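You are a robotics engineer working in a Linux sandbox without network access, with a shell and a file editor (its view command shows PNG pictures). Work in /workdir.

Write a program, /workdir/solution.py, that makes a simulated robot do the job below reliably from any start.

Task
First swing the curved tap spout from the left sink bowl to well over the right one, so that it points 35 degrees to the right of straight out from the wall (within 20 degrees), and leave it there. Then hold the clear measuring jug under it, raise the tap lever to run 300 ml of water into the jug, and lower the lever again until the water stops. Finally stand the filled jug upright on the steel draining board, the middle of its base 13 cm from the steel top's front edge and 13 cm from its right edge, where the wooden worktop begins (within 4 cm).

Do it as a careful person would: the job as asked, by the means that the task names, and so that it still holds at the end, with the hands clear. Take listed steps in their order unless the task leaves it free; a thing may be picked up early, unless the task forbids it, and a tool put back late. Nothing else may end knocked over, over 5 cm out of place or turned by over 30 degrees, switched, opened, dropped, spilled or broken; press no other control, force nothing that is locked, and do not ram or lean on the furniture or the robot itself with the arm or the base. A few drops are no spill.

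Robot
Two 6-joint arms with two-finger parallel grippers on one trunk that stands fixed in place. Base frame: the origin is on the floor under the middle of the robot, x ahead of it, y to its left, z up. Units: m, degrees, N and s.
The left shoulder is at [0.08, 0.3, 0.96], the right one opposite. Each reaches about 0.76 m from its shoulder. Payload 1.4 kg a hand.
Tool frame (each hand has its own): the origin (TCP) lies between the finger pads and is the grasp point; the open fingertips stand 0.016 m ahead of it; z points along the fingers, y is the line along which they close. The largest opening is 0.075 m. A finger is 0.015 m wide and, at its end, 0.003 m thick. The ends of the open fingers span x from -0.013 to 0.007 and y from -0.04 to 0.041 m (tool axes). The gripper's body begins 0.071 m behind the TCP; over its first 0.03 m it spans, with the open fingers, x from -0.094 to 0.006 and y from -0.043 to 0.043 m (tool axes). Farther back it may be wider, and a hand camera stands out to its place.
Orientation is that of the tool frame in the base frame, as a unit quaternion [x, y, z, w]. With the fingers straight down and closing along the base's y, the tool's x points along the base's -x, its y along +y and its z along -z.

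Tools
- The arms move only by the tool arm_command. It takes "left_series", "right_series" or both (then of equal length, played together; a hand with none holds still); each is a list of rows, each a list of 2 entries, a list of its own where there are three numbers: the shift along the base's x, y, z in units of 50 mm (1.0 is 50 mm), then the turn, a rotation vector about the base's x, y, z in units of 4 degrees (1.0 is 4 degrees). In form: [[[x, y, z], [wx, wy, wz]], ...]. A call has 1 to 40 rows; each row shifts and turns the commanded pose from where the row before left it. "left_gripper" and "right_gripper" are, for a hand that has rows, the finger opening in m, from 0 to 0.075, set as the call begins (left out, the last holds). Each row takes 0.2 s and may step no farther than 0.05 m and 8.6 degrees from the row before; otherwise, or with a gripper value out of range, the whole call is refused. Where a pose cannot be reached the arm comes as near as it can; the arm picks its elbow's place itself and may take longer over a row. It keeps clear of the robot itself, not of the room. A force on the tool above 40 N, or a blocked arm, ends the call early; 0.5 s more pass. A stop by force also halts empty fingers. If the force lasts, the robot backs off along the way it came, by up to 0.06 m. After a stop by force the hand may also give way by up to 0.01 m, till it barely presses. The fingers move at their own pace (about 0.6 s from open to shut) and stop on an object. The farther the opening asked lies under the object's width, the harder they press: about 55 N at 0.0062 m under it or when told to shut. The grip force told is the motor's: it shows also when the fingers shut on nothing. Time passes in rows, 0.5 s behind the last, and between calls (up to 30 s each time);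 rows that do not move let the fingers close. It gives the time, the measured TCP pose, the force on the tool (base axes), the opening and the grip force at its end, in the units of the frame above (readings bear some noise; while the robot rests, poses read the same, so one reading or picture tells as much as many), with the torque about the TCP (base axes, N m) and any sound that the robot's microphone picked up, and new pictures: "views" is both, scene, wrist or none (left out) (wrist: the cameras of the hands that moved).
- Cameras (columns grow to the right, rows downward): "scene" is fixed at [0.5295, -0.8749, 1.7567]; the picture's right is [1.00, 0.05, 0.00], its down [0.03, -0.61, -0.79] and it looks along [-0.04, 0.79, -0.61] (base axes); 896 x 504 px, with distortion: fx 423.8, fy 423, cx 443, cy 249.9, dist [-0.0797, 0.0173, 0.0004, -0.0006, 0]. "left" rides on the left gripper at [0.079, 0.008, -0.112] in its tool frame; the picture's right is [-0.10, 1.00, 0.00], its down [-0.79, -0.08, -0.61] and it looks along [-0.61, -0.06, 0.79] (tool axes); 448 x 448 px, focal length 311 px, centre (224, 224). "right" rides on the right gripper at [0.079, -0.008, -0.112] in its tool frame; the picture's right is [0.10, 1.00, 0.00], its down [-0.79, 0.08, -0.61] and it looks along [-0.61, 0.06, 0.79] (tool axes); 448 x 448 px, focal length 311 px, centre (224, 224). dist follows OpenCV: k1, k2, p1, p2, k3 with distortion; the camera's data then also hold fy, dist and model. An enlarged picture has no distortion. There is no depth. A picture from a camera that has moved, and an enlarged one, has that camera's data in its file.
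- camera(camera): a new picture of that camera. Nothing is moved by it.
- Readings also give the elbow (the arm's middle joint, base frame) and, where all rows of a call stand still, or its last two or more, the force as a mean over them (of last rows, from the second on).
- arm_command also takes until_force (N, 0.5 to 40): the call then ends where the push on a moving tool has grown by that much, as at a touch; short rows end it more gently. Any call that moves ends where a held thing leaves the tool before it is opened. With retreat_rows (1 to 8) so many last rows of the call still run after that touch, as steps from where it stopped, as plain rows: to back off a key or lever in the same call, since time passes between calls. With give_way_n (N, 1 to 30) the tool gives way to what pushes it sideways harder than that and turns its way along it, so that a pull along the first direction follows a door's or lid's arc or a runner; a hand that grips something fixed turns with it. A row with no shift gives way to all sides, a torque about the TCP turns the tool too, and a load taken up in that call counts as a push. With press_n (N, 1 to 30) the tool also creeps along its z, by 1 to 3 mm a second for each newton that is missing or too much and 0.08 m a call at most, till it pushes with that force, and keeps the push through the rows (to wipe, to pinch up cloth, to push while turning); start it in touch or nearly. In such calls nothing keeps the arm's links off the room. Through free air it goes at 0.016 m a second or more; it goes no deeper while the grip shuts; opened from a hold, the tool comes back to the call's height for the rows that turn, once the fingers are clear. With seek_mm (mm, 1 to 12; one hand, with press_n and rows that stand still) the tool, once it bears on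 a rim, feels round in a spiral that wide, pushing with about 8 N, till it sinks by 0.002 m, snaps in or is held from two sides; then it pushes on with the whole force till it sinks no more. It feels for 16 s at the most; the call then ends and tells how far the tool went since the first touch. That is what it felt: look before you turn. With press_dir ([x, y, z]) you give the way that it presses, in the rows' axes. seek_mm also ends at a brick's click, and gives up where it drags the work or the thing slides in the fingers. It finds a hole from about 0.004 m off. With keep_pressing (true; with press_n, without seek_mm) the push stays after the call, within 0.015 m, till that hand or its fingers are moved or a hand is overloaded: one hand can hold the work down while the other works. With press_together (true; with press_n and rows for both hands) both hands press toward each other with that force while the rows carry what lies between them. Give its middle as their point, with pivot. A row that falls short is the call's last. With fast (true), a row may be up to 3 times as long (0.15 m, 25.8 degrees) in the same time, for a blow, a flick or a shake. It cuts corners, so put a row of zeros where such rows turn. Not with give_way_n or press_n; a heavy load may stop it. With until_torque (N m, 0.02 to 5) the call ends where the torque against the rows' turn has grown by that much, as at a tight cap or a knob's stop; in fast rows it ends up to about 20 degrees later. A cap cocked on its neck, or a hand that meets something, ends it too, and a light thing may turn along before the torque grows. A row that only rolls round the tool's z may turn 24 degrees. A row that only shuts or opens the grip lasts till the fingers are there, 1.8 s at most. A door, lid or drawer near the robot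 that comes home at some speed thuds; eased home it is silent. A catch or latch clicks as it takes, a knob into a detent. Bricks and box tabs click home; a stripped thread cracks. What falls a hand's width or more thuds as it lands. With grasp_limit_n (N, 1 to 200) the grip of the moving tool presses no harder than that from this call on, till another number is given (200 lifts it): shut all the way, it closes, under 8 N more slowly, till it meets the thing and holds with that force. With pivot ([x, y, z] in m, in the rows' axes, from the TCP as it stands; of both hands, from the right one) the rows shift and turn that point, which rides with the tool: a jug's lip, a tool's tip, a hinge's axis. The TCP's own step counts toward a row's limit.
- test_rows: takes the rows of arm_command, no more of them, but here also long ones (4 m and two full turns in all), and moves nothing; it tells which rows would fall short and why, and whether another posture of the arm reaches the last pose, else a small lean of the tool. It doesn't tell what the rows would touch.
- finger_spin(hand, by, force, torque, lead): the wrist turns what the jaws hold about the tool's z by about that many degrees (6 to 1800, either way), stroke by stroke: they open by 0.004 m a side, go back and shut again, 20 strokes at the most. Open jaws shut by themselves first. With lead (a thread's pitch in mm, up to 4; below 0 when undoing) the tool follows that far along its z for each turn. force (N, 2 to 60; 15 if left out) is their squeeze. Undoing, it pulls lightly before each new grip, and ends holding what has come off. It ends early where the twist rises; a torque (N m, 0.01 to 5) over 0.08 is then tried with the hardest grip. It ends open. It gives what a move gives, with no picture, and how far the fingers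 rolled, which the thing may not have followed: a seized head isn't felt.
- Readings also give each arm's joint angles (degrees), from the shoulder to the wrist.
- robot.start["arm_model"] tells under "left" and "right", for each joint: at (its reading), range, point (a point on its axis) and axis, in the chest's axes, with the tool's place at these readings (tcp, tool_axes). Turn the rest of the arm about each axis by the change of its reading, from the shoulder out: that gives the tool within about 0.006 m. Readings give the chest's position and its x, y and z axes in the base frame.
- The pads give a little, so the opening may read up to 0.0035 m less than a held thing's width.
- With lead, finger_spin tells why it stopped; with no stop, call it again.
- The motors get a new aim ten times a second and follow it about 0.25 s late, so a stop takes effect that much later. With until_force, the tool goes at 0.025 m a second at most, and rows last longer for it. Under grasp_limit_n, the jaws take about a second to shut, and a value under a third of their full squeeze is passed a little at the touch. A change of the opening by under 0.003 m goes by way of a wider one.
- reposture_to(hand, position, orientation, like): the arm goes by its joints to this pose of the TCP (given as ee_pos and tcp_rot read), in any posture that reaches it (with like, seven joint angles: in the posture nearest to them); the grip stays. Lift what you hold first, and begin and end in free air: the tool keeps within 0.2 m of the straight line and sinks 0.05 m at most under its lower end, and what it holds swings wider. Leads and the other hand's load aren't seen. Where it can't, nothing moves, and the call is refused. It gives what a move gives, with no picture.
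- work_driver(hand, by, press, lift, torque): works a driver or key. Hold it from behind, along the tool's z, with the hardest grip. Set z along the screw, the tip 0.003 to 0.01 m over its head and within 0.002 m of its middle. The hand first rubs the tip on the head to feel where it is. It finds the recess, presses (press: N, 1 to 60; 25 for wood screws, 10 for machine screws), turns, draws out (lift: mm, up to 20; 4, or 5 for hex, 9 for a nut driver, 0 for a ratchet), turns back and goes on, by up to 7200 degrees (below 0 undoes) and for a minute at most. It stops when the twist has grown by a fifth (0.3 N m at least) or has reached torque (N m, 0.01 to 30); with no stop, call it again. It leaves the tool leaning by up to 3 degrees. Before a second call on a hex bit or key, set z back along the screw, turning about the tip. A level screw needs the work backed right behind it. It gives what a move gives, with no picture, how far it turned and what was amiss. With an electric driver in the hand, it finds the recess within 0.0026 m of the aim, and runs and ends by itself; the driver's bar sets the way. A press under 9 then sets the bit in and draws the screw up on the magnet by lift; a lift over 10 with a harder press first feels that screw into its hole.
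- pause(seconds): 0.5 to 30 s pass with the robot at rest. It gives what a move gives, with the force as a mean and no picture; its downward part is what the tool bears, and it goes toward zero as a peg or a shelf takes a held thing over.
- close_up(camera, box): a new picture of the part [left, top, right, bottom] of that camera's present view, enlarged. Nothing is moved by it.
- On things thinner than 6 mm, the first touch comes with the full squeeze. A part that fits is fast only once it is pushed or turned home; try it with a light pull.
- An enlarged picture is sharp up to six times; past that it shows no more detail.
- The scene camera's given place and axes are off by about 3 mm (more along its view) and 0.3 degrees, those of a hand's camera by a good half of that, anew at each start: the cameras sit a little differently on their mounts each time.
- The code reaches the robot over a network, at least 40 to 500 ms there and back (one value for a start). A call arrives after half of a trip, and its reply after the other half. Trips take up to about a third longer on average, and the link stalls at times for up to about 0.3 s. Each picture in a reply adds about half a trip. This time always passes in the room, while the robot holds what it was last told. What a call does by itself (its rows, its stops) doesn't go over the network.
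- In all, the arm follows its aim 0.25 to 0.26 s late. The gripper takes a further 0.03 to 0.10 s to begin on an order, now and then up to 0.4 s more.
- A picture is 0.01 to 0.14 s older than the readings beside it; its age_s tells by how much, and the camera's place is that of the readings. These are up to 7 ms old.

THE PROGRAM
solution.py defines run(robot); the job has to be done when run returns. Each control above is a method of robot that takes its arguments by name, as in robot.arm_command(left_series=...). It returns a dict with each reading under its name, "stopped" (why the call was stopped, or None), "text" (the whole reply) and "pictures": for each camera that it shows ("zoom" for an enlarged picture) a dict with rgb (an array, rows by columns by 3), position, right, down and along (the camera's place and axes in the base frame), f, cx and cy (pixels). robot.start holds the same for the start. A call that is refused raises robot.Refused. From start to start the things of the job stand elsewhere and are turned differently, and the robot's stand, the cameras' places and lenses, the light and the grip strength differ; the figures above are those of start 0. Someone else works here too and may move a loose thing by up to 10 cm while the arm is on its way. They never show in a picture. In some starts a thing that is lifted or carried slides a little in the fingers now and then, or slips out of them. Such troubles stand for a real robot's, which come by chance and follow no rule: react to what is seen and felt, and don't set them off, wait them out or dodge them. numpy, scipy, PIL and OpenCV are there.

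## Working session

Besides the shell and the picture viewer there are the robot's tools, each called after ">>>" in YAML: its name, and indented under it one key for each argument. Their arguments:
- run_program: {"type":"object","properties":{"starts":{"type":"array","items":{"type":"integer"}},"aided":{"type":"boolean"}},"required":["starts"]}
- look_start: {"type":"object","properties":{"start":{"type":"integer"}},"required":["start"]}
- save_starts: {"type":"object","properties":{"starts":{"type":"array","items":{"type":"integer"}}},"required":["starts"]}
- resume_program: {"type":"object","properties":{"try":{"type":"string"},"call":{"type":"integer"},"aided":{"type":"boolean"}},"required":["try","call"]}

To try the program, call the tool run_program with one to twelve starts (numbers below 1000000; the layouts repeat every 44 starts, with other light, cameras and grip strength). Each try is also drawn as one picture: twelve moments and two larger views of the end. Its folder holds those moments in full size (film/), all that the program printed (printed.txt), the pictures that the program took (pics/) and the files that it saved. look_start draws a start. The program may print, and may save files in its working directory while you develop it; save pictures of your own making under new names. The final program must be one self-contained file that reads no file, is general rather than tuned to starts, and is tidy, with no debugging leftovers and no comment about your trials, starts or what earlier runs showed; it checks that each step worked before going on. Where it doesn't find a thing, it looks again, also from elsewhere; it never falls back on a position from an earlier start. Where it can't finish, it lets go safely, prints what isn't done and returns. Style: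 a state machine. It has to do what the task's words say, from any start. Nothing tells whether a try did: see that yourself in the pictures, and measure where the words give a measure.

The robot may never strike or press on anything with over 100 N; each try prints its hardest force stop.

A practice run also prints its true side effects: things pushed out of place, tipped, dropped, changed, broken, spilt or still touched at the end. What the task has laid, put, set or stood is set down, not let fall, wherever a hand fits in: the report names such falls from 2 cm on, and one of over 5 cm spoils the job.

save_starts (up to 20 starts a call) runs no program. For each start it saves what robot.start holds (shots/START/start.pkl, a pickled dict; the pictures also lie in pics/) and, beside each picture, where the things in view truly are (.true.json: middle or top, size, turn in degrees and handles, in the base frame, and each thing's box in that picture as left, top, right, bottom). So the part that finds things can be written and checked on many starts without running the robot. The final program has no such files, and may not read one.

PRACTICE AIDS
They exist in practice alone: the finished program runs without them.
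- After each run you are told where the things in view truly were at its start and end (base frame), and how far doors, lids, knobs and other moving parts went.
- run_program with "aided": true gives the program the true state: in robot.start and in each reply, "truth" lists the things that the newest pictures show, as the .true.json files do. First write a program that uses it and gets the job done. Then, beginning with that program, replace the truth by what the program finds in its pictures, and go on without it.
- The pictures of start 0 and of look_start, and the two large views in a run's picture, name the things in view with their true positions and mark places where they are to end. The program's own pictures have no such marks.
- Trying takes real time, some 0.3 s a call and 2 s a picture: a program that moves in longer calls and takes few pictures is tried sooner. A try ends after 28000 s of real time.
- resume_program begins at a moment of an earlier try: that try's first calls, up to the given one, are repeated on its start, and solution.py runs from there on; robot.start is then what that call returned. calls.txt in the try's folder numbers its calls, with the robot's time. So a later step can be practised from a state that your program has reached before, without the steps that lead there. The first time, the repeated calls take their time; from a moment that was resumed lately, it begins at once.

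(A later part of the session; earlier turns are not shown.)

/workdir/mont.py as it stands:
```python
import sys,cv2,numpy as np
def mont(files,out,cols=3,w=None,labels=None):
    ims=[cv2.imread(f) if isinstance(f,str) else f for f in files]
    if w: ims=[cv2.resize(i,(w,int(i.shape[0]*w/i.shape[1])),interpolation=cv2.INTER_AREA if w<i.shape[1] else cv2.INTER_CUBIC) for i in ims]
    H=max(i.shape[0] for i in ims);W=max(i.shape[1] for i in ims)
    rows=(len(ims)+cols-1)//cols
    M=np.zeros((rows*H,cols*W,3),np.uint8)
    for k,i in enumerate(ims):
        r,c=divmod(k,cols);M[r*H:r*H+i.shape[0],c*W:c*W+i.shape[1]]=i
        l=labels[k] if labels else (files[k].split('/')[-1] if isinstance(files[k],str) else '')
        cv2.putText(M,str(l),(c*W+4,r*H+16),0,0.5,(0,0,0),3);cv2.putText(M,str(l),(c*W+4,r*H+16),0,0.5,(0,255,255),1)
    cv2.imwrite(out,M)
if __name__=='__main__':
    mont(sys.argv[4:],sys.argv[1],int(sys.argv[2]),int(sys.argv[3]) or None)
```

```bash
cd /workdir && cat src/30_vision.py
```

```text
# ---------------------------------------------------------------- fitting outlines to pictures

SUB = 5  # points on each piece of an outline


class View:
    """A picture with its camera (axes: right, down, along); pixel centres lie at whole numbers."""

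    def __init__(self, picture, correction):
        axes = np.c_[picture["right"], picture["down"], picture["along"]]
        self.camera = correction @ Pose(np.array(picture["position"], float), Rotation.from_matrix(axes).as_matrix())
        self.focal = np.array([picture["f"], picture.get("fy", picture["f"])])
        self.centre = np.array([picture["cx"], picture["cy"]]) - 0.5
        self.distortion = picture.get("dist")
        self.tone = cv2.GaussianBlur(np.sqrt(picture["rgb"].astype(np.float32) + 8), (0, 0), 0.6)
        self.size = np.array(self.tone.shape[1::-1])
        self.hidden = np.zeros(self.tone.shape[:2], np.uint8)

    def pixels(self, points):
        seen = (points - self.camera.p) @ self.camera.R
        flat = seen[..., :2] / np.maximum(seen[..., 2:], 1e-3)
        if self.distortion is not None:
            k1, k2, p1, p2, k3 = self.distortion
            r = np.minimum((flat * flat).sum(-1, keepdims=True), 2.0)
            flat = flat * (1 + r * (k1 + r * (k2 + r * k3)) + 2 * (flat @ [p2, p1])[..., None]) + r * [p2, p1]
        return flat * self.focal + self.centre

    def shows(self, pixels):
        inside = np.all((pixels >= 1) & (pixels <= self.size - 2), -1)
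        return inside & (sample(self.hidden, pixels, cv2.INTER_NEAREST) == 0)

    def near(self, pieces, margin):
        """Which pieces lie in the picture or within a margin (pixels) of it."""
        middle = self.pixels(pieces[:, SUB // 2])
        return np.all((middle > -margin) & (middle < self.size + margin), 1)

    def box(self, points):
        """A square part of the picture that holds the points, as far as they are in it."""
        pixels = np.clip(self.pixels(points), 0, self.size)
        side = int(np.clip(np.ptp(pixels, axis=0).max(), 75, self.size.min()))
        corner = np.clip((pixels.min(0) + pixels.max(0) - side) / 2, 0, self.size - side).astype(int)
        return [*corner.tolist(), *(corner + side).tolist()]

    def hide(self, corners):
        hull = cv2.convexHull(self.pixels(corners).astype(np.int32))
        cv2.fillConvexPoly(self.hidden, hull, 1)
        cv2.polylines(self.hidden, [hull], True, 1, int(self.focal[0] / 45))


def sample(image, pixels, method=cv2.INTER_LINEAR):
    return cv2.remap(image, np.ascontiguousarray(pixels, np.float32), None, method, borderMode=cv2.BORDER_REPLICATE)


def split(line, count):
    """Cuts a polyline into that many pieces of SUB points each."""
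    line = np.asarray(line, float)
    along = np.r_[0, np.cumsum(np.linalg.norm(np.diff(line, axis=0), axis=1))]
    at = (np.arange(count * SUB) + 0.5) / (count * SUB) * along[-1]
    return np.stack([np.interp(at, along, line[:, k]) for k in range(3)], -1).reshape(count, SUB, 3)


def normals(pieces):
    along = np.gradient(pieces, axis=-2)
    along /= np.linalg.norm(along, axis=-1, keepdims=True) + 1e-9
    return along[..., ::-1] * [-1, 1]


def edge_profiles(view, pieces, reach, sigma):
    """The strength of edges and thin lines across each piece, from -reach to reach pixels; zero where nothing is seen."""
    steps = np.arange(-reach - 4, reach + 5)
    at = pieces[:, :, None] + steps[:, None] * normals(pieces)[:, :, None]
    tone = sample(view.tone, at.reshape(-1, len(steps), 2)).reshape(len(pieces), SUB, len(steps), 3).mean(1)
    tone -= tone.mean(1, keepdims=True)
    slope, curve = (gaussian_filter1d(tone, sigma, axis=1, order=order, truncate=5) for order in (1, 2))
    edge = np.sqrt((slope**2 + 1.5 * (sigma * curve) ** 2).mean(-1))
    seen = view.shows(at[:, SUB // 2])
    if not seen.any():
        return np.zeros((len(pieces), 2 * reach + 1))
    edge /= edge + 2.5 * np.percentile(edge[seen], 30) + gaussian_filter1d(edge, 4 * sigma, axis=1) + 1e-6
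    return np.where(seen, edge - np.median(edge[seen]), 0)[:, 4:-4]


def fit(view, outline_at, start, spread, reaches, expected=None, sigma=1.0, tries=800):
    """The parameters x at which the pieces outline_at(x) lie best on the picture's edges, and how well they do.

    They are expected within about spread of expected. Each round takes the pieces' shifts as linear in x
    and narrows a random search from its reach (pixels) down to a fraction of a pixel."""
    random = np.random.default_rng(0)
    x, spread, middle = np.array(start, float), np.array(spread, float), SUB // 2
    expected = x if expected is None else np.array(expected, float)
    for reach in reaches:
        pieces = outline_at(x)
        across = normals(pieces)[:, middle]
        shift = np.stack([((outline_at(x + d) - pieces)[:, middle] * across).sum(-1) for d in np.diag(spread / 100)]) * 100
        edges = edge_profiles(view, pieces, reach, sigma)
        seen = edges.any(1) & (np.abs(shift).max(0) < 1000)
        if seen.sum() < 8:
            return x, 0.0
        edges, shift = edges[seen], shift[:, seen]
        stiffness, rows = shift @ shift.T * len(x) / len(edges), np.arange(len(edges)) * (2 * reach + 2)
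        best = np.zeros((1, len(x)))
        for width in np.geomspace(0.7 * reach, 0.25, 12):
            table = edges
            if width > 1.5:
                table = gaussian_filter1d(maximum_filter1d(edges, 2 * int(width / 3) + 1, axis=1), width / 6 + 0.3, axis=1)
            table = np.c_[table, table[:, -1]]
            table[:, [0, -2, -1]] = np.median(table)
            jump = np.linalg.cholesky(np.linalg.inv(np.eye(len(x)) + stiffness / width**2))
            trial = np.r_[best, best[random.integers(len(best), size=tries)] + random.standard_normal((tries, len(x))) @ jump.T]
            part, whole = np.modf(np.clip(trial @ shift + reach, 0, 2 * reach))
            index = whole.astype(int) + rows
            gain = (table.flat[index] * (1 - part) + table.flat[index + 1] * part).sum(1)
            order = np.argsort(0.125 * ((trial + (x - expected) / spread) ** 2).sum(1) - gain)
            best = trial[order[:max(3, int(tries / 25 * min(1, width / 3)))]]
        x = x + best[0] * spread
    pieces = outline_at(x)
    shown = view.shows(pieces)[:, middle].sum()
    return x, edge_profiles(view, pieces, 12, sigma)[:, 12].sum() / max(shown, 0.25 * len(pieces))


def agreement(view, candidates, blur):
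    """How well each candidate's pieces (given by their two ends) run along the edges that lie near them."""
    gx, gy = (cv2.Sobel(view.tone, cv2.CV_32F, dx, 1 - dx) for dx in (1, 0))
    field = np.dstack([(gx * gx - gy * gy).sum(-1), (2 * gx * gy).sum(-1), (gx * gx + gy * gy).sum(-1)])
    field = cv2.GaussianBlur(field, (0, 0), 1.0)
    energy = field[..., 2]
    scale = energy + 4 * np.percentile(energy, 30) + 0.5 * cv2.GaussianBlur(energy, (0, 0), 5) + 1e-6
    field = cv2.GaussianBlur(field[..., :2] * ((view.hidden == 0) / scale)[..., None], (0, 0), blur)
    scores = []
    for some in np.array_split(candidates, len(candidates) // 500 + 1):
        ends = view.pixels(some)
        along, middles = ends[..., 1, :] - ends[..., 0, :], ends.mean(-2)
        dx, dy = along[..., 0], along[..., 1]
        found = sample(field, middles) * (view.shows(middles) / (dx * dx + dy * dy + 1e-9))[..., None]
        scores.append((found[..., 0] * (dy * dy - dx * dx) - found[..., 1] * 2 * dx * dy).mean(-1))
    return np.concatenate(scores)


def search(view, pieces, about, spread, seed=0, tries=3000):
    """A coarse shift and turn (6 numbers, within about spread) that lays the pieces along the picture's edges."""
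    random = np.random.default_rng(seed)
    ends = random.permutation(pieces[view.near(pieces, 40)])[:160, [0, -1]].reshape(-1, 3) - about
    best = np.zeros((1, 6))
    for width, blur in (1.2, 9.0), (0.5, 6.0), (0.2, 4.0), (0.08, 2.5), (0.04, 1.5):
        trial = best[random.integers(len(best), size=tries)] + width * random.standard_normal((tries, 6))
        turns = Rotation.from_rotvec(np.radians(trial[:, 3:] * spread[3:])).as_matrix()
        moved = ends @ turns.transpose(0, 2, 1) + about + trial[:, None, :3] * spread[:3]
        score = agreement(view, moved.reshape(tries, -1, 2, 3), blur)
        best = trial[np.argsort(0.005 * score.max() * (trial**2).sum(1) - score)[:tries // 100]]
    return best[0] * spread


def fit_shape(view, shape, place, start, spread, reaches, expected=None):
    """The parameters x at which shape(eye), put at the pose place(x), lies best on the edges, and how well it does."""
    def pieces_at(x):
        pose = place(x)
        return pose.place(shape(pose.inverse().place(view.camera.p)))

    keep = view.near(pieces_at(np.array(start, float)), 20)
    if keep.sum() < 8:
        return start, 0.0
    return fit(view, lambda x: view.pixels(pieces_at(x)[keep]), start, spread, reaches, expected)


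def fit_rigid(view, shape, pose, about, spread, reaches=(8, 4), start=np.zeros(6)):
    """The pose, near the given one, that fits the shape best, and the quality. It turns about a point of its own frame."""
    x, quality = fit_shape(view, shape, lambda x: pose @ nudge(x, about), start, spread, reaches, np.zeros(6))
    return pose @ nudge(x, about), quality


def nudge(x, about):
    """The motion that turns by x[3:6] about a point and shifts by x[:3]."""
    return Pose(x[:3], np.eye(3)).turned(x[3:6], about + x[:3])


# ---------------------------------------------------------------- shapes of the things

def tube(centre, u, w, eye, taper=0.0):
    """The two outlines, seen from the eye, of a tube along centre whose cross-sections have the half axes u and w."""
    u, w, sight = np.broadcast_to(u, centre.shape), np.broadcast_to(w, centre.shape), eye - centre
    axis = np.cross(u, w)
    axis = axis / np.linalg.norm(axis, axis=1, keepdims=True)
    a, b = (sight * u).sum(1) / (u * u).sum(1), (sight * w).sum(1) / (w * w).sum(1)
    width = 1 + taper * (sight * axis).sum(1) / np.linalg.norm(u, axis=1)
    facing, half = np.arctan2(b, a), np.arccos(np.clip(width / np.hypot(a, b), -1, 1))
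    return [centre + np.cos(at)[:, None] * u + np.sin(at)[:, None] * w for at in (facing + half, facing - half)]


def ring(radius, z, first=0.0, last=360.0):
    at = np.radians(np.linspace(first, last, 73))
    return np.c_[radius * np.cos(at), radius * np.sin(at), 0 * at + z]


def rounded_box(x0, x1, y0, y1, radius, z):
    corners = [(x1 - radius, y1 - radius), (x0 + radius, y1 - radius), (x0 + radius, y0 + radius), (x1 - radius, y0 + radius)]
    line = np.concatenate([ring(radius, z, 90 * k, 90 * k + 90) + [x, y, 0] for k, (x, y) in enumerate(corners)])
    return np.r_[line, line[:1]]


# The sink unit, in its own frame: the base's axes, with the origin on the floor under the tap.
AHEAD, LEFT = np.eye(3)[:2]
BOARD_Z = 0.897
STEEL_FRONT, STEEL_RIGHT = -0.485, -0.678
SPOUT_REACH = 0.149
LEVER_PIVOT = np.array([0.0, 0.0585, 0.96])
COUNTER = np.concatenate([
    split(rounded_box(-0.3585, 0.0326, -0.3325, -0.0155, 0.089, BOARD_Z), 40),
    split(rounded_box(-0.3623, 0.0223, 0.0198, 0.345, 0.089, BOARD_Z), 40),
    split([[-0.474, -1.0, 0.9], [-0.474, 0.7, 0.9]], 40),
    split([[0.1584, -1.0, 0.9017], [0.1584, 0.7, 0.9017]], 40),
    split([[-0.47, -0.6804, 0.9], [0.14, -0.6804, 0.9]], 20)])
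WALL = np.concatenate([
    *(split([[0.16, y, 0.92], [0.16, y, 1.5]], 14) for y in 0.1311 * np.arange(-8, 6) - 0.0202),
    split([[0.1572, -0.68, 1.1866], [0.1572, 0.7, 1.1866]], 50),
    split([[0.1568, -1.0, 1.531], [0.1568, 0.7, 1.531]], 30)])


def spout_shape(eye, angle):
    """The swan neck, swung that many degrees to the right."""
    out, bend = -heading(angle), np.radians(np.r_[0, np.linspace(0, 180, 19), 180])
    across = np.outer(np.sin(bend), UP) - np.outer(np.cos(bend), out)
    centre = SPOUT_REACH / 2 * (out + across) + 1.1754 * UP
    centre[[0, -1], 2] = 1.0, 1.1524
    mouth, facing = SPOUT_REACH * out, azimuth_of(eye - SPOUT_REACH * out)
    lines = tube(centre, 0.0106 * across, 0.0106 * np.cross(UP, out), eye)
    return np.concatenate([*(split(line, 28) for line in lines), split(ring(0.0106, 1.1524, facing - 80, facing + 80) + mouth, 3)])


def mixer_shape(eye):
    """The tap's body, its side barrel and the shut lever."""
    facing, rising = azimuth_of(eye), azimuth_of((eye - LEVER_PIVOT)[[0, 2]])
    body = tube(np.outer([0.91, 0.99], UP), 0.0204 * AHEAD, 0.0204 * LEFT, eye)
    barrel = tube(np.outer([0.025, 0.0763], LEFT) + 0.96 * UP, 0.0185 * UP, 0.0185 * AHEAD, eye)
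    lever = tube(np.outer([0.025, 0.0756], UP) + LEVER_PIVOT, 0.0038 * AHEAD, 0.0038 * LEFT, eye)
    seams = [ring(0.0185, y, rising - 75, rising + 75)[:, [0, 2, 1]] + 0.96 * UP for y in (0.0515, 0.0763)]
    return np.concatenate([split(line, 4) for line in (*body, *barrel, *lever, *seams, ring(0.0204, 0.99, facing - 80, facing + 80))])


def kitchen_shape(eye):
    riser = tube(np.outer([1.0, 1.17], UP), 0.0106 * AHEAD, 0.0106 * LEFT, eye)
    return np.concatenate([COUNTER, WALL, mixer_shape(eye), *(split(line, 10) for line in riser)])


# The jug, in its own frame: the origin in the middle of its base, x toward the handle.
JUG_HEIGHT, JUG_RADIUS, JUG_TAPER = 0.1445, 0.0505, 0.0625
JUG_FLOOR, JUG_WALL = 0.0047, 0.0018
MARKS = np.array([0.0216, 0.0376, 0.0532, 0.068, 0.082, 0.0957, 0.1087, 0.121])  # one for each 125 ml
HANDLE_MIDDLE = np.array([0.096, 0.0, 0.097])
HANDLE_LINE = split([[0.0937, 0, 0.0423], *(ring(0.0172, 0, 0, 90)[:, [0, 2, 1]] + [0.0798, 0, 0.1157]), [0.06, 0, 0.132]], 14)
RIM = ring(1.0, 0.0) * (0.0595 + 0.0122 * np.exp(-((np.linspace(-180, 180, 73) / 17) ** 2)))[:, None] + JUG_HEIGHT * UP
SCALE = np.concatenate([split(ring(JUG_RADIUS + JUG_TAPER * z, z, -113, (-102, -95)[k % 2]), 1) for k, z in enumerate(MARKS)])


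def wall_shape(eye):
    heights = np.linspace(0.008, 0.135, 8)[:, None]
    radii = JUG_RADIUS + JUG_TAPER * heights
    return np.concatenate([split(line, 14) for line in tube(heights * UP, radii * AHEAD, radii * LEFT, eye, JUG_TAPER)])


def handle_shape(eye):
    """An oval bar that leaves the wall under the rim, bends down and ends free in a round tip."""
    centre, half_axes = HANDLE_LINE.reshape(-1, 3), np.array([0.006, 0.011, 0.0114])
    across = np.cross(LEFT, np.gradient(centre, axis=0))
    across /= np.linalg.norm(across, axis=1, keepdims=True)
    sight = (eye - centre[0]) / half_axes
    sideways, arc = np.cross(sight, UP), np.linspace(0, np.pi, 19)
    axes = [axis / np.linalg.norm(axis) for axis in (sideways, np.cross(sight, sideways))]
    tip = centre[0] + np.c_[np.cos(arc), np.sin(arc)] @ axes * half_axes
    lines = tube(centre, half_axes[0] * across, half_axes[1] * LEFT, eye)
    return np.concatenate([*(line.reshape(-1, SUB, 3) for line in lines), split(tip, 6)])


def beaker_shape(eye, rim=ring(0.0595, JUG_HEIGHT)):
    """The standing jug without its handle, with the ring in which it touches the board."""
    return np.r_[split(rim, 48), split(ring(0.0507, 0.0026), 32), split(ring(0.04, 0.0), 24), wall_shape(eye)]


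def jug_shape(eye):
    return np.r_[beaker_shape(eye, RIM), handle_shape(eye), SCALE]


def held_shape(eye, wet):
    """The jug as the hand that holds it sees it. Water hides the far side of the base and fills the floor's corner."""
    floor = ring(0.049, JUG_FLOOR, -75, 75) if wet else ring(0.048, 0.006, -75, 75)
    base = split(ring(0.0507, 0.0026, -75, 75), 16) if wet else split(ring(0.0507, 0.0026), 36)
    return np.r_[base, split(floor, 16), wall_shape(eye), handle_shape(eye), SCALE]


def water_edges(levels, ups):
    """The edges, as pairs of points, of water at those levels on the jug's axis; ups are given in the jug's frame."""
    out, levels = ring(1.0, 0.0)[::2], levels[:, None]
    slope = -ups @ out.T / ups[:, 2:]
    radius = (JUG_RADIUS - JUG_WALL + JUG_TAPER * levels) / (1 - JUG_TAPER * slope)
    edge = out * radius[..., None] + (levels + slope * radius)[..., None] * UP
    return np.stack([edge[:, :-1], edge[:, 1:]], 2)


def level_of(volume):
    return np.interp(volume, 125.0 * np.arange(len(MARKS) + 1), np.r_[JUG_FLOOR, MARKS])


# ---------------------------------------------------------------- finding the things

NO_CHANGE = Pose(np.zeros(3), np.eye(3))


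def best_of(findings):
    return max(findings, key=lambda finding: finding[1])


def grid(xs, ys, z):
    return np.stack(np.meshgrid(xs, ys, [z]), -1).reshape(-1, 3)


def find_sink(view):
    """The pose of the sink unit as the scene camera sees it, and the quality of the fit."""
    places = grid(np.arange(0.55, 1.0, 0.01), np.arange(-0.6, 0.7, 0.01), 0.0)
    score = agreement(view, COUNTER[::2, [0, -1]] + places[:, None, None], 1.5)
    warmth = np.clip(5 * (view.tone[..., 0] - view.tone[..., 2]) / view.tone.mean(-1), 0, 1)
    for wooden, ys in (1, np.linspace(-0.76, -0.7, 4)), (-1, np.linspace(-0.66, -0.52, 4)):
        patch = grid(np.linspace(-0.42, 0.1, 6), ys, 0.9)
        score += 0.3 * wooden * sample(warmth, view.pixels(patch + places[:, None])).mean(-1)
    spread = np.array([0.015, 0.015, 0.003, 0.25, 0.25, 0.25])
    sink = upright(places[np.argmax(score)], 0)
    return fit_rigid(view, lambda eye: np.r_[COUNTER, WALL], sink, view.camera.p - sink.p, spread, (10, 4, 3))


def find_kitchen(view, hand, shift, turn, searches):
    """Where a hand's camera sees the kitchen, if the hand is within about shift and turn of its place, and the quality."""
    spread = np.repeat([shift, turn], 3)
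    starts = [np.zeros(6), *(search(view, kitchen_shape(view.camera.p), hand, spread, seed) for seed in range(searches))]
    return best_of(fit_rigid(view, kitchen_shape, NO_CHANGE, hand, spread, (12, 4), start) for start in starts)


def find_spout(view):
    """The spout's angle and the quality of the fit."""
    eye, angles = view.camera.p, np.arange(-70.0, 71.0)
    score = agreement(view, np.array([spout_shape(eye, angle)[:, [0, -1]] for angle in angles]), 2.5)
    x, quality = fit(view, lambda x: view.pixels(spout_shape(eye, x[3]) + x[:3]),
                     [0, 0, 0, angles[np.argmax(score)]], [0.001, 0.001, 0.001, 2.0], (12, 6))
    return x[3], quality


def fit_seat(view, gripped, seat, wet):
    """How the jug has moved from the pose at which it was to be gripped, and the quality of the fit.

    The pads keep the handle in their plane, where it can slide and tip; it can also turn a little about itself."""
    spread, expected = np.array([0.0015, 0.0005, 0.002, 0.4, 1.2, 1.5]), seat * [1, 0, 1, 0, 1, 0.5]
    return best_of(fit_shape(view, lambda eye: held_shape(eye, wet), lambda x: gripped @ nudge(x, HANDLE_MIDDLE),
                             seat + [0, 0, slide, 0, 0, 0], spread, (14, 5), expected) for slide in (0, -0.004, -0.008))


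def find_volume(view, jug, least, most):
    """The water (ml) in a held jug, which is thought to lie between least and most, and how clearly its surface shows."""
    best, blur = np.array([(least + most) / 2, 0.0, 0.0]), 2.5  # the volume and the surface's two slopes
    for volumes, slopes in (np.arange(least, most, 4.0) - best[0], np.linspace(-0.05, 0.05, 7)), (np.arange(-6, 7), np.linspace(-0.016, 0.016, 9)):
        trials = best + np.stack(np.meshgrid(volumes, slopes, slopes), -1).reshape(-1, 3)
        edges = jug.place(water_edges(level_of(trials[:, 0]), jug.R[2] + trials[:, [1, 2, 0]] * [1, 1, 0]))
        near, far = agreement(view, edges[:, np.r_[:8, 28:36]], blur), agreement(view, edges[:, 10:26], 1.3 * blur)
        from_above = view.camera.p[2] > edges[..., 2].mean((1, 2))
        clearness = np.where(from_above, 0.5 * (near + far), near)
        pick = np.argmax(clearness - 15 * (trials[:, 1:] ** 2).sum(1))
        best, blur = trials[pick], 1.0
    return best[0], clearness[pick]


def fit_standing_jug(view, jug, shift=0.004, turn=4.0):
    return fit_rigid(view, jug_shape, jug, 0 * UP, np.array([shift, shift, 0.0015, 0.5, 0.5, turn]), (14, 5))


def find_jug(view, xs, ys):
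    """The pose of the jug, standing somewhere in that area, and the quality of the fit."""
    eye, places = view.camera.p, grid(np.arange(*xs, 0.005), np.arange(*ys, 0.005), BOARD_Z)
    blur = 0.003 * view.focal[0] / np.linalg.norm(eye - places.mean(0))
    outline = beaker_shape(eye - places.mean(0))[::2, [0, -1]]
    score, found = agreement(view, outline + places[:, None, None], blur), []
    for _ in range(3):
        place = places[np.argmax(score)]
        score[np.linalg.norm(places - place, axis=1) < 0.015] = -1
        spread = np.array([0.005, 0.005, 0.0015, 0.5, 0.5, 0.1])
        place = fit_rigid(view, beaker_shape, upright(place, 0), 0 * UP, spread, (14,))[0].p
        jugs = [upright([*place[:2], BOARD_Z], azimuth) for azimuth in range(0, 360, 3)]
        turned = np.array([jug.place(jug_shape(jug.inverse().place(eye))[:, [0, -1]]) for jug in jugs])
        found.append(fit_standing_jug(view, jugs[np.argmax(agreement(view, turned, 0.6 * blur))]))
    return best_of(found)
```

```bash
cd /workdir && cat dev/harness.py dev/tools.py dev/wrapper.py lg.sh; ls; ls runs | tail -30
```

```text
import os; os.environ['OMP_NUM_THREADS']='1'; os.environ['OPENBLAS_NUM_THREADS']='1'
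import sys,pickle,time,traceback
sys.path.insert(0,'/workdir')
import numpy as np, job
from job import *
cv2.setNumThreads(1); np.set_printoptions(suppress=True,linewidth=200)
def where(depth=2):
    fr=sys._getframe(depth); names=[]
    while fr and fr.f_code.co_name!='run':
        if fr.f_code.co_name not in('call','follow','trace','move','<lambda>','<module>','<genexpr>','wrapped'): names.append(fr.f_code.co_name)
        fr=fr.f_back
    return '/'.join(names[::-1])
class Proxy:
    """logs every call; hides the truth from the program"""
    limit=420
    def __init__(s,robot):
        s.r=robot; s.start=robot.start; s.Refused=robot.Refused; s.f=open('log.txt','w'); s.n=0; s.truth={}; s.job=None; s.kept=[]; s.note(robot.start); s.t0=time.time(); s.read={}
    def log(s,*a): print(*a,file=s.f,flush=True)
    def note(s,r):
        for t in r.get('truth',[]) or []: s.truth[t['name']]=t
    def tr(s):
        T=s.truth
        if 'measuring jug' not in T or 'tap spout' not in T: return ''
        j=T['measuring jug']; o=np.array(T['tap spout']['pivot']); p=np.array(j['centre'])-o-0.0135*heading(j['yaw'])
        return f"TRUE jug {p[:2].round(3)} yaw {j.get('yaw')} tilt {j.get('tilt')} foot {j.get('foot_top_z',[0])[0]} "+' '.join(f"{k[4:]} {v.get('now')}" for k,v in T.items() if k.startswith('tap'))
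    def __getattr__(s,name):
        def call(**k):
            if s.n>s.limit or time.time()-s.t0>2400: s.log('HARNESS LIMIT'); raise SystemExit('harness limit')
            try: r=getattr(s.r,name)(**k)
            except s.Refused as e: s.log('REFUSED',name,e); raise
            s.n+=1; s.note(r); tag=where(); J=s.job
            if 'left_ee_pos' in r: s.read={a:b for a,b in r.items() if a.startswith(('left_','right_'))}
            if name=='arm_command':
                for h in('left','right'):
                    if h+'_series' in k:
                        arm=[a for a in(J.tap_arm,J.jug_arm) if a.side==h][0]; aim=chain(arm.told)[0].shifted(MOUNT[h])
                        for sh,tu in k[h+'_series']: aim=Pose(aim.p+0.05*np.array(sh),rotation(4*np.array(tu))@aim.R)
                        P=Pose(np.array(r[h+'_ee_pos']),Rotation.from_quat(r[h+'_tcp_rot']).as_matrix()); K=arm.pose_at(joints_for(P.shifted(-MOUNT[h])))
                        extra={a:b for a,b in r.items() if not a.startswith(('left_','right_','chest')) and 'allow a turn' not in a and a not in('text','pictures','truth','t','stopped','stops so far')}
                        s.log(f"#{s.n} t={r['t']:.1f} {tag} {h[0]} at={np.round(K.p,3)} err={np.round((P.p-aim.p)*1000).astype(int)} rot={np.round(turn_between(aim,P),1)} F={r[h+'_wrist_force']} gap={r[h+'_finger_gap']}",r['stopped'] or '',extra or '')
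            else:
                s.log(f"#{s.n} {tag} {name}",s.tr() if 'pictures' in r and r['pictures'] else '')
                for cam,pic in (r.get('pictures') or {}).items():
                    pic=dict(pic); pic['png']=cv2.imencode('.png',pic.pop('rgb'))[1]
                    st={a.side:(a.mount,a.offsets) for a in(getattr(J,'tap_arm',None),getattr(J,'jug_arm',None)) if a}
                    s.kept.append(dict(tag=tag,cam=k.get('camera'),zoom=cam=='zoom',pic=pic,truth=dict(s.truth),read=s.read,n=s.n,arms=st,held=J.held if J.seat is not None else None,seat=J.seat,jug=getattr(J,'jug',None),volume=getattr(J,'volume',None),to_sink=getattr(J,'to_sink',None)))
            return r
        return call
def run(robot,cls=Job):
    p=Proxy(robot); j=p.job=cls(p); j.note=lambda *a:p.log('     >',*a)
    try: j.run()
    except Exception: p.log(traceback.format_exc()); print(traceback.format_exc()[-300:])
    finally: pickle.dump(p.kept,open('kept.pkl','wb')); p.log('real',round(time.time()-p.t0),'cpu',round(time.process_time()))
import os; os.environ['OMP_NUM_THREADS']='1'; os.environ['OPENBLAS_NUM_THREADS']='1'
import sys; sys.path.insert(0,'/workdir')
from job import *
from mont import mont
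import pickle,glob,time
from multiprocessing import Pool
cv2.setNumThreads(1)
np.set_printoptions(suppress=True,linewidth=200)
def draw(pic,uv=None,im=None,col=(0,0,255),gain=1,r=1.0):
    if im is None:
        im=np.ascontiguousarray(pic['rgb'][...,::-1])
        if gain!=1: im=np.clip((im.astype(float)-np.median(im))*gain+120,0,255).astype(np.uint8)
    if uv is not None:
      for p in (uv[:,SUB//2] if uv.ndim==3 else uv):
        if np.all(np.abs(p)<5000): cv2.circle(im,(int(round(p[0]*16)),int(round(p[1]*16))),int(16*r),col,-1,cv2.LINE_AA,4)
    return im
def kept(run):
    K=pickle.load(open(f'/workdir/runs/{run}/kept.pkl','rb'))
    for k in K:
        if 'png' in k['pic']: k['pic']['rgb']=cv2.imdecode(k['pic'].pop('png'),1)
    return K
def arm_of(k,side=None):
    side=side or k['cam']; a=Arm(Fake(k),side,np.zeros(3)); a.mount,a.offsets=k['arms'][side]; return a
class Fake:
    def __init__(s,k): s.set(k); s.arms=[]
    def set(s,k): s.readings=k['read']; s.pic=k['pic']
    def call(s,*a,**k): return {'pictures':{'left':s.pic,'right':s.pic,'zoom':s.pic}}
def tap_of(k): return np.array(k['truth']['tap spout']['pivot'])*[1,1,0]
def jug_of(k):
    j=k['truth']['measuring jug']; return upright(np.array([*j['centre'][:2],0.897])-0.0135*heading(j['yaw'])-tap_of(k),j['yaw'])
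def outline(v,shape,P): return v.pixels(P.place(shape(P.inverse().place(v.camera.p))))
import sys; sys.path.insert(0,'/workdir/dev')
from harness import run
#!/bin/bash
# lg.sh run [pattern]
sed 's/mixer knob/mk/; s/hold_under_spout/hus/; s/look_at_held_jug/lah/; s/ F=\[[^]]*\]//; s/ rot=\[[^]]*\]//; s/  */ /g' runs/$1/log.txt | grep -v "view camera $" | cut -c1-190 | grep -E "${2:-.}"
__pycache__
build.py
dev
geo.py
job.py
job_v1.py
lg.sh
mont.py
pics
runs
shots
solution.py
src
src_v1
start0
t1.py
t10.py
t11.py
t12.py
t13.py
t14.py
t15.py
t16.py
t17.py
t18.py
t19.py
t2.py
t20.py
t21.py
t22.py
t23.py
t24.py
t25.py
t26.py
t27.py
t28.py
t29.py
t3.py
t30.py
t31.py
t32.py
t33.py
t34.py
t35.py
t36.py
t37.py
t4.py
t5.py
t6.py
t7.py
t8.py
t9.py
tab.py
v
015_start28
015_start3
015_start7
015_start8
016_start1
016_start10
016_start15
016_start7
017_start1
017_start15
017_start4
017_start6
018_start1
019_start1
020_start1
020_start4
021_start1
021_start16
021_start4
021_start6
022_start1
022_start15
022_start16
022_start3
023_start0
023_start15
023_start16
023_start2
023_start3
023_start5
```

```bash
cd /workdir && for s in 5 16 2 3; do echo == $s; grep -nE "hold_under|fill|leave_|recover|stand_jug|give_up" runs/023_start$s/log.txt | grep -E " r at=| l at=|water|dosed" | sed 's/hold_under_spout/hus/; s/  */ /g' | cut -c1-220 | head -60; done
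```

```text
== 5
48:#31 t=97.1 hus/carry/glide r at=[-0.262 -0.155 1.014] err=[ -6 -6 -16] rot=[-1.3 3. -0.6] F=[-3.6, -2.8, -3.7] gap=0.0183 
52:#33 t=101.5 hus/carry/glide r at=[-0.194 -0.124 0.979] err=[ -9 -3 -19] rot=[-1.7 3.4 -0.3] F=[-5.2, -2.5, -1.6] gap=0.0183 
53:#34 t=102.7 hus/carry/settle r at=[-0.189 -0.122 0.979] err=[-10 -3 -20] rot=[-1.8 3.8 -0.2] F=[-5.1, -2.1, 0.5] gap=0.0183 
58:#36 t=106.5 hus/carry/glide r at=[-0.19 -0.122 0.971] err=[ -6 -1 -27] rot=[-2.2 4.2 0.6] F=[5.2, 2.7, -3.4] gap=0.0183 
59:#37 t=107.7 hus/carry/settle r at=[-0.186 -0.124 0.979] err=[ -4 -2 -28] rot=[-2.4 4.4 0.4] F=[7.8, 3.7, -1.1] gap=0.0183 
76:#48 t=129.2 fill/turn_lever l at=[0.007 0.074 1.013] err=[ 0 -2 8] rot=[ 2.1 -1.9 0.3] F=[9.8, -2.0, 2.2] gap=0.0092 
77:#49 t=131.2 fill/turn_lever l at=[0.006 0.054 1.015] err=[-1 -1 8] rot=[-2.2 -0.4 0.3] F=[4.1, -2.1, 1.0] gap=0.0092 
79:#50 t=133.3 fill/carry/glide r at=[-0.191 -0.125 0.97 ] err=[ -8 -5 -37] rot=[-3.1 5.2 -0.2] F=[-1.2, 0.0, -4.2] gap=0.0185 
80:#51 fill/see_water pause 
81:#52 fill/see_water/view camera TRUE jug [-0.128 -0.096] yaw -155.0 tilt 4 foot 0.877 spout 34.2 lever -0.0 mixer knob -1.3
83:#53 fill/see_water/view close_up TRUE jug [-0.128 -0.096] yaw -155.0 tilt 4 foot 0.877 spout 34.2 lever -0.0 mixer knob -1.3
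86:#54 t=143.1 fill/turn_lever l at=[0.007 0.057 1.015] err=[0 1 7] rot=[-2.3 -0.1 0.6] F=[-5.5, 0.2, 1.0] gap=0.0091 
88:#55 t=145.1 fill/carry/glide r at=[-0.195 -0.126 0.965] err=[-11 -7 -54] rot=[-4.4 8.6 0.1] F=[2.2, 1.3, -4.1] gap=0.0186 
89:#56 t=146.6 fill/carry/settle r at=[-0.189 -0.123 0.974] err=[ -9 -6 -60] rot=[-4.9 9.1 0.1] F=[1.5, 1.6, -3.8] gap=0.0186 
90:#57 fill/see_water pause 
91:#58 fill/see_water/view camera TRUE jug [-0.125 -0.093] yaw -155.0 tilt 2 foot 0.885 spout 34.2 lever -0.0 mixer knob -1.5
93:#59 fill/see_water/view close_up TRUE jug [-0.125 -0.093] yaw -155.0 tilt 2 foot 0.885 spout 34.2 lever -0.0 mixer knob -1.5
96:#60 t=155.1 fill/turn_lever l at=[0.007 0.057 1.016] err=[0 1 8] rot=[-2.2 -0.3 0.7] F=[13.9, -2.4, 2.5] gap=0.0091 
98:#61 t=157.5 fill/carry/glide r at=[-0.198 -0.127 0.96 ] err=[-15 -8 -66] rot=[-4.9 10. 0.1] F=[-3.0, -2.5, -6.7] gap=0.0187 
99:#62 t=159.4 fill/carry/settle r at=[-0.21 -0.133 0.929] err=[ -33 -16 -119] rot=[-9.6 19.6 0.2] F=[0.1, 0.5, -2.7] gap=0.0187 stopped in row 3 (right hand): the arm was blocked; the commanded pose is now the measured 
100:#63 t=161.8 leave_spout/swing l at=[-0.037 0.069 0.994] err=[ 367 -210 -169] rot=[ -1.7 -18.9 -24.9] F=[-1.9, 0.3, -0.7] gap=0.009 stopped in row 8 (left hand): the force on the tool passed its limit at 40 N (the rea
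== 16
83:#56 t=179.9 hus/carry/glide r at=[-0.258 -0.164 1.012] err=[ -7 -6 -17] rot=[-1.3 3. -0.2] F=[-4.3, -3.2, -3.4] gap=0.0181 
87:#58 t=184.9 hus/carry/glide r at=[-0.19 -0.131 0.98 ] err=[ -8 -5 -16] rot=[-1.1 3.1 -0.2] F=[-10.0, -5.1, -3.2] gap=0.0181 
88:#59 t=186.2 hus/carry/settle r at=[-0.187 -0.128 0.974] err=[ -9 -5 -20] rot=[-1.4 3.8 0.2] F=[-4.1, -3.8, -2.7] gap=0.0181 
89:#60 t=187.4 hus/carry/settle r at=[-0.185 -0.127 0.979] err=[ -8 -5 -19] rot=[-1.5 3.8 0.3] F=[-1.3, -1.8, -1.3] gap=0.0181 
106:#71 t=207.9 fill/turn_lever l at=[0.008 0.075 1.013] err=[1 0 8] rot=[ 2.8 -1.2 0.3] F=[4.5, -0.4, 2.0] gap=0.009 
107:#72 t=210.0 fill/turn_lever l at=[0.007 0.055 1.015] err=[0 0 7] rot=[-2.4 -0.3 0.2] F=[7.3, -0.2, 0.9] gap=0.009 
109:#73 t=212.1 fill/carry/glide r at=[-0.19 -0.13 0.969] err=[ -8 -4 -39] rot=[-3.2 5.8 0. ] F=[4.6, 2.5, -1.7] gap=0.0182 
110:#74 t=213.7 fill/carry/settle r at=[-0.187 -0.128 0.975] err=[ -8 -4 -45] rot=[-3.5 6.5 0.1] F=[7.0, 3.9, -1.7] gap=0.0182 
111:#75 fill/see_water pause 
112:#76 fill/see_water/view camera TRUE jug [-0.126 -0.093] yaw -151.0 tilt 3 foot 0.884 spout 34.1 lever -0.0 mixer knob -1.3
114:#77 fill/see_water/view close_up TRUE jug [-0.126 -0.093] yaw -151.0 tilt 3 foot 0.884 spout 34.1 lever -0.0 mixer knob -1.3
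117:#78 t=224.6 fill/turn_lever l at=[0.007 0.055 1.015] err=[0 0 7] rot=[-2.5 -0.4 0.2] F=[4.1, -1.5, 1.1] gap=0.009 
119:#79 t=226.7 fill/carry/glide r at=[-0.191 -0.131 0.964] err=[-11 -5 -54] rot=[-4.4 7.9 -0. ] F=[3.4, 2.1, -3.1] gap=0.0183 
120:#80 t=228.2 fill/carry/settle r at=[-0.188 -0.129 0.968] err=[-11 -5 -63] rot=[-4.9 8.9 0.1] F=[6.6, 4.4, -3.4] gap=0.0183 
121:#81 fill/see_water pause 
122:#82 fill/see_water/view camera TRUE jug [-0.128 -0.093] yaw -151.0 tilt 2 foot 0.879 spout 34.1 lever -0.0 mixer knob -1.7
124:#83 fill/see_water/view close_up TRUE jug [-0.128 -0.093] yaw -151.0 tilt 2 foot 0.879 spout 34.1 lever -0.0 mixer knob -1.7
127:#84 t=237.7 fill/turn_lever l at=[0.007 0.055 1.015] err=[1 0 6] rot=[-2.4 -0.5 -0. ] F=[1.1, 0.2, 0.9] gap=0.009 
129:#85 t=240.6 fill/carry/glide r at=[-0.197 -0.133 0.955] err=[-17 -8 -69] rot=[-5.2 9.7 0.4] F=[-1.3, -1.0, -6.9] gap=0.0183 
130:#86 t=242.6 fill/carry/settle r at=[-0.206 -0.139 0.93 ] err=[ -33 -16 -119] rot=[-10.1 18.8 0.4] F=[-0.1, -0.7, -2.0] gap=0.0183 stopped in row 3 (right hand): the arm was blocked; the commanded pose is now the meas
131:#87 t=245.4 leave_spout/swing l at=[-0.04 0.067 0.994] err=[ 367 -165 -163] rot=[ -0. -18. -20.5] F=[0.9, -0.5, 0.1] gap=0.0085 stopped in row 10 (left hand): the force on the tool passed its limit at 40 N (the readi
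== 2
59:#38 t=115.2 hus/carry/glide r at=[-0.267 -0.153 1.009] err=[ -8 -6 -18] rot=[-1.2 3.2 -0.5] F=[-7.9, -3.5, -4.2] gap=0.0185 
63:#40 t=120.1 hus/carry/glide r at=[-0.199 -0.122 0.976] err=[-11 -3 -18] rot=[-1.3 3.5 -0.2] F=[-5.4, -2.4, -2.4] gap=0.0185 
64:#41 t=121.2 hus/carry/settle r at=[-0.193 -0.121 0.976] err=[-12 -2 -20] rot=[-1.3 3.8 -0. ] F=[-5.1, -1.6, -1.4] gap=0.0185 
81:#52 t=141.9 fill/turn_lever l at=[0.008 0.077 1.013] err=[1 2 8] rot=[ 2.4 -1. 0.4] F=[1.1, -1.0, 1.7] gap=0.0089 
82:#53 t=143.8 fill/turn_lever l at=[0.007 0.056 1.016] err=[0 1 8] rot=[-1.9 -0.3 0.6] F=[7.3, -1.6, 2.0] gap=0.0089 
84:#54 t=145.5 fill/carry/glide r at=[-0.197 -0.122 0.972] err=[-11 -4 -30] rot=[-2.4 4.6 0.1] F=[-1.1, -0.4, -2.4] gap=0.0185 
85:#55 fill/see_water pause 
86:#56 fill/see_water/view camera TRUE jug [-0.132 -0.09 ] yaw -154.0 tilt 4 foot 0.881 spout 35.2 lever -0.0 mixer knob -1.2
88:#57 fill/see_water/view close_up TRUE jug [-0.132 -0.09 ] yaw -154.0 tilt 4 foot 0.881 spout 35.2 lever -0.0 mixer knob -1.2
91:#58 t=154.9 fill/turn_lever l at=[0.008 0.056 1.016] err=[1 1 8] rot=[-2.1 -0.2 0.8] F=[2.8, -0.1, 0.7] gap=0.0089 
93:#59 t=157.1 fill/carry/glide r at=[-0.2 -0.124 0.966] err=[-17 -7 -46] rot=[-3.9 8. 0.4] F=[2.1, 1.3, -3.7] gap=0.0189 
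94:#60 t=158.3 fill/carry/settle r at=[-0.191 -0.121 0.979] err=[-16 -7 -43] rot=[-3.6 7.7 0.3] F=[2.2, 1.7, -0.3] gap=0.0189 
95:#61 fill/see_water pause 
96:#62 fill/see_water/view camera TRUE jug [-0.127 -0.088] yaw -155.0 tilt 3 foot 0.888 spout 35.2 lever -0.0 mixer knob -1.6
98:#63 fill/see_water/view close_up TRUE jug [-0.127 -0.088] yaw -155.0 tilt 3 foot 0.888 spout 35.2 lever -0.0 mixer knob -1.6
101:#64 t=165.6 fill/turn_lever l at=[0.008 0.057 1.016] err=[1 1 8] rot=[-2.1 -0.6 0.5] F=[-0.1, 0.4, 1.5] gap=0.0089 
103:#65 t=167.6 fill/carry/glide r at=[-0.2 -0.124 0.959] err=[-17 -7 -60] rot=[-4.7 9.9 0.2] F=[3.5, 2.1, -3.8] gap=0.019 
104:#66 t=169.0 fill/carry/settle r at=[-0.192 -0.12 0.971] err=[-16 -6 -67] rot=[-4.8 10.5 0.3] F=[6.9, 3.5, -3.2] gap=0.019 
105:#67 fill/see_water pause 
106:#68 fill/see_water/view camera TRUE jug [-0.128 -0.087] yaw -154.0 tilt 1 foot 0.884 spout 35.2 lever -0.0 mixer knob -1.3
108:#69 fill/see_water/view close_up TRUE jug [-0.128 -0.087] yaw -154.0 tilt 1 foot 0.884 spout 35.2 lever -0.0 mixer knob -1.3
111:#70 t=173.9 leave_lever/turn_lever l at=[0.007 0.056 1.016] err=[0 1 8] rot=[-2.1 -0.7 0.8] F=[-2.3, -0.2, 0.9] gap=0.0089 
112:#71 t=175.5 leave_lever/set_grip l at=[0.007 0.057 1.013] err=[1 2 5] rot=[-0.5 -0.6 0.4] F=[4.2, -1.7, 0.5] gap=0.0503 
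113:#72 t=182.1 leave_lever/glide l at=[-0.062 0.072 1.015] err=[ 2 -1 -11] rot=[0.4 1. 0.1] F=[-2.6, 0.7, -2.0] gap=0.0503 
114:#73 t=186.0 leave_lever/glide l at=[-0.227 0.11 1.096] err=[2 0 1] rot=[ 0.1 -0.4 -0.1] F=[4.2, -0.3, 0.1] gap=0.0503 
115:#74 leave_lever/see_water pause 
116:#75 leave_lever/see_water/view camera TRUE jug [-0.129 -0.088] yaw -154.0 tilt 2 foot 0.882 spout 35.2 lever -0.0 mixer knob -1.0
118:#76 leave_lever/see_water/view close_up TRUE jug [-0.129 -0.088] yaw -154.0 tilt 2 foot 0.881 spout 35.2 lever -0.0 mixer knob -1.0
121:#77 t=194.2 leave_spout/swing l at=[-0.404 0.278 1.16 ] err=[ 2 -1 -4] rot=[-0.1 0.5 -0.4] F=[1.4, -1.1, -2.5] gap=0.0503 
122:#78 t=197.8 leave_spout/carry/glide r at=[-0.269 -0.153 0.995] err=[-13 -7 -56] rot=[-4.1 9. 0. ] F=[5.2, 1.6, -4.6] gap=0.019 
123:#79 t=199.2 leave_spout/carry/settle r at=[-0.267 -0.151 1.004] err=[-15 -7 -65] rot=[-5.1 10.9 0.1] F=[3.2, 1.0, -6.9] gap=0.019 
124:#80 t=200.3 leave_spout/carry/settle r at=[-0.262 -0.149 1.012] err=[-13 -7 -65] rot=[-5. 10.6 -0.2] F=[4.2, 2.0, -5.2] gap=0.019 
128:#82 t=209.9 stand_jug/carry/glide r at=[-0.41 -0.49 1.004] err=[-10 6 -34] rot=[1.1 7.8 2.6] F=[3.0, 0.7, -4.4] gap=0.019 
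132:#84 t=213.9 stand_jug/carry/glide r at=[-0.411 -0.491 0.988] err=[-13 6 -29] rot=[1.3 7.6 1.9] F=[-0.6, 1.2, -2.0] gap=0.019 
133:#85 t=217.6 stand_jug/glide r at=[-0.405 -0.491 0.978] err=[-3 1 0] rot=[-0. 0.6 0.1] F=[-1.4, 0.4, 3.9] gap=0.019 
== 3
85:#55 t=167.3 hus/carry/glide r at=[-0.257 -0.155 1.012] err=[ -6 -6 -16] rot=[-1.3 3. -0.5] F=[-7.3, -3.5, -4.0] gap=0.0181 
89:#57 t=172.4 hus/carry/glide r at=[-0.186 -0.124 0.977] err=[ -8 -4 -17] rot=[-1.3 3.2 -0.4] F=[-3.9, -1.0, -1.8] gap=0.0181 
90:#58 t=173.5 hus/carry/settle r at=[-0.182 -0.122 0.98 ] err=[ -8 -4 -15] rot=[-1.2 2.9 0. ] F=[-1.8, 0.2, -0.3] gap=0.0181 
107:#69 t=193.9 fill/turn_lever l at=[0.007 0.077 1.014] err=[1 1 9] rot=[ 2.5 -1.3 0.3] F=[5.9, -0.9, 1.9] gap=0.0083 
108:#70 t=195.8 fill/turn_lever l at=[0.006 0.057 1.016] err=[0 2 8] rot=[-2.3 -0.6 0.8] F=[2.0, 0.1, 1.7] gap=0.0084 
110:#71 t=197.4 fill/carry/glide r at=[-0.187 -0.123 0.97 ] err=[-10 -4 -32] rot=[-2.4 5. 0.4] F=[0.3, 0.1, -3.9] gap=0.0183 
111:#72 fill/see_water pause 
112:#73 fill/see_water/view camera TRUE jug [-0.128 -0.092] yaw -154.0 tilt 4 foot 0.879 spout 35.8 lever -0.0 mixer knob -1.2
114:#74 fill/see_water/view close_up TRUE jug [-0.128 -0.092] yaw -154.0 tilt 4 foot 0.879 spout 35.8 lever -0.0 mixer knob -1.2
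117:#75 t=206.4 fill/turn_lever l at=[0.006 0.057 1.016] err=[0 2 9] rot=[-2.3 -0.5 1. ] F=[3.1, -0.9, 0.8] gap=0.0084 
119:#76 t=208.6 fill/carry/glide r at=[-0.19 -0.126 0.962] err=[-15 -7 -51] rot=[-3.8 8.3 0.1] F=[1.3, 1.6, -3.7] gap=0.0184 
120:#77 t=209.9 fill/carry/settle r at=[-0.183 -0.123 0.971] err=[-13 -7 -58] rot=[-4.1 8.9 0.1] F=[5.7, 2.2, -2.9] gap=0.0184 
121:#78 fill/see_water pause 
122:#79 fill/see_water/view camera TRUE jug [-0.124 -0.093] yaw -154.0 tilt 4 foot 0.879 spout 35.8 lever -0.0 mixer knob -0.9
124:#80 fill/see_water/view close_up TRUE jug [-0.124 -0.093] yaw -154.0 tilt 4 foot 0.879 spout 35.8 lever -0.0 mixer knob -0.9
127:#81 t=218.6 fill/turn_lever l at=[0.006 0.057 1.016] err=[0 2 8] rot=[-2.3 -0.4 1. ] F=[1.0, -0.5, 1.9] gap=0.0083 
129:#82 t=220.5 fill/carry/glide r at=[-0.191 -0.127 0.955] err=[-17 -9 -66] rot=[-4.5 10.2 -0.2] F=[0.7, 1.4, -6.9] gap=0.0186 
130:#83 t=222.1 fill/carry/settle r at=[-0.186 -0.123 0.972] err=[-15 -9 -73] rot=[-5.1 11.2 -0.3] F=[3.9, 2.4, -6.4] gap=0.0186 
131:#84 fill/see_water pause 
132:#85 fill/see_water/view camera TRUE jug [-0.126 -0.094] yaw -154.0 tilt 3 foot 0.881 spout 35.8 lever -0.0 mixer knob -0.9
134:#86 fill/see_water/view close_up TRUE jug [-0.126 -0.094] yaw -154.0 tilt 3 foot 0.881 spout 35.8 lever -0.0 mixer knob -0.9
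137:#87 t=227.9 leave_lever/turn_lever l at=[0.006 0.057 1.016] err=[1 2 9] rot=[-2.3 -0.1 0.9] F=[2.3, -0.1, 1.5] gap=0.0083 
138:#88 t=229.4 leave_lever/set_grip l at=[0.006 0.058 1.016] err=[1 3 9] rot=[-0.8 -0.4 0.7] F=[2.5, -0.2, 1.3] gap=0.0503 
139:#89 t=235.7 leave_lever/glide l at=[-0.063 0.071 1.014] err=[ 1 -1 -12] rot=[0.8 1.2 0. ] F=[-1.1, 0.0, -0.7] gap=0.0503 
140:#90 t=239.7 leave_lever/glide l at=[-0.227 0.11 1.097] err=[2 0 1] rot=[ 0.3 -0.4 0. ] F=[5.3, -0.6, -0.6] gap=0.0503 
141:#91 leave_lever/see_water pause 
142:#92 leave_lever/see_water/view camera TRUE jug [-0.126 -0.094] yaw -154.0 tilt 4 foot 0.88 spout 35.8 lever -0.0 mixer knob -1.1
144:#93 leave_lever/see_water/view close_up TRUE jug [-0.126 -0.094] yaw -154.0 tilt 4 foot 0.88 spout 35.8 lever -0.0 mixer knob -1.1
147:#94 t=248.4 leave_spout/swing l at=[-0.409 0.28 1.161] err=[ 1 0 -4] rot=[-0.1 0.2 0. ] F=[1.2, -1.2, -0.3] gap=0.0503 
148:#95 t=252.3 leave_spout/carry/glide r at=[-0.26 -0.156 0.997] err=[-12 -8 -56] rot=[-4.1 9.3 -0.2] F=[4.1, 1.8, -4.6] gap=0.0186 
149:#96 t=253.8 leave_spout/carry/settle r at=[-0.259 -0.153 1.009] err=[-12 -9 -63] rot=[-4.8 10.6 -0.1] F=[5.7, 0.9, -6.6] gap=0.0186 
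153:#98 t=262.9 stand_jug/carry/glide r at=[-0.429 -0.543 1.005] err=[-11 6 -34] rot=[ 4.4 6.1 -2.2] F=[-1.2, 4.3, -5.9] gap=0.0186 
157:#100 t=266.8 stand_jug/carry/glide r at=[-0.428 -0.543 0.991] err=[-11 6 -28] rot=[ 4.5 5.8 -1.8] F=[0.0, 0.2, -1.7] gap=0.0186 
158:#101 t=270.5 stand_jug/glide r at=[-0.424 -0.547 0.982] err=[1 1 1] rot=[-0. 0. 0.3] F=[-2.1, 0.8, 1.8] gap=0.0186 
```

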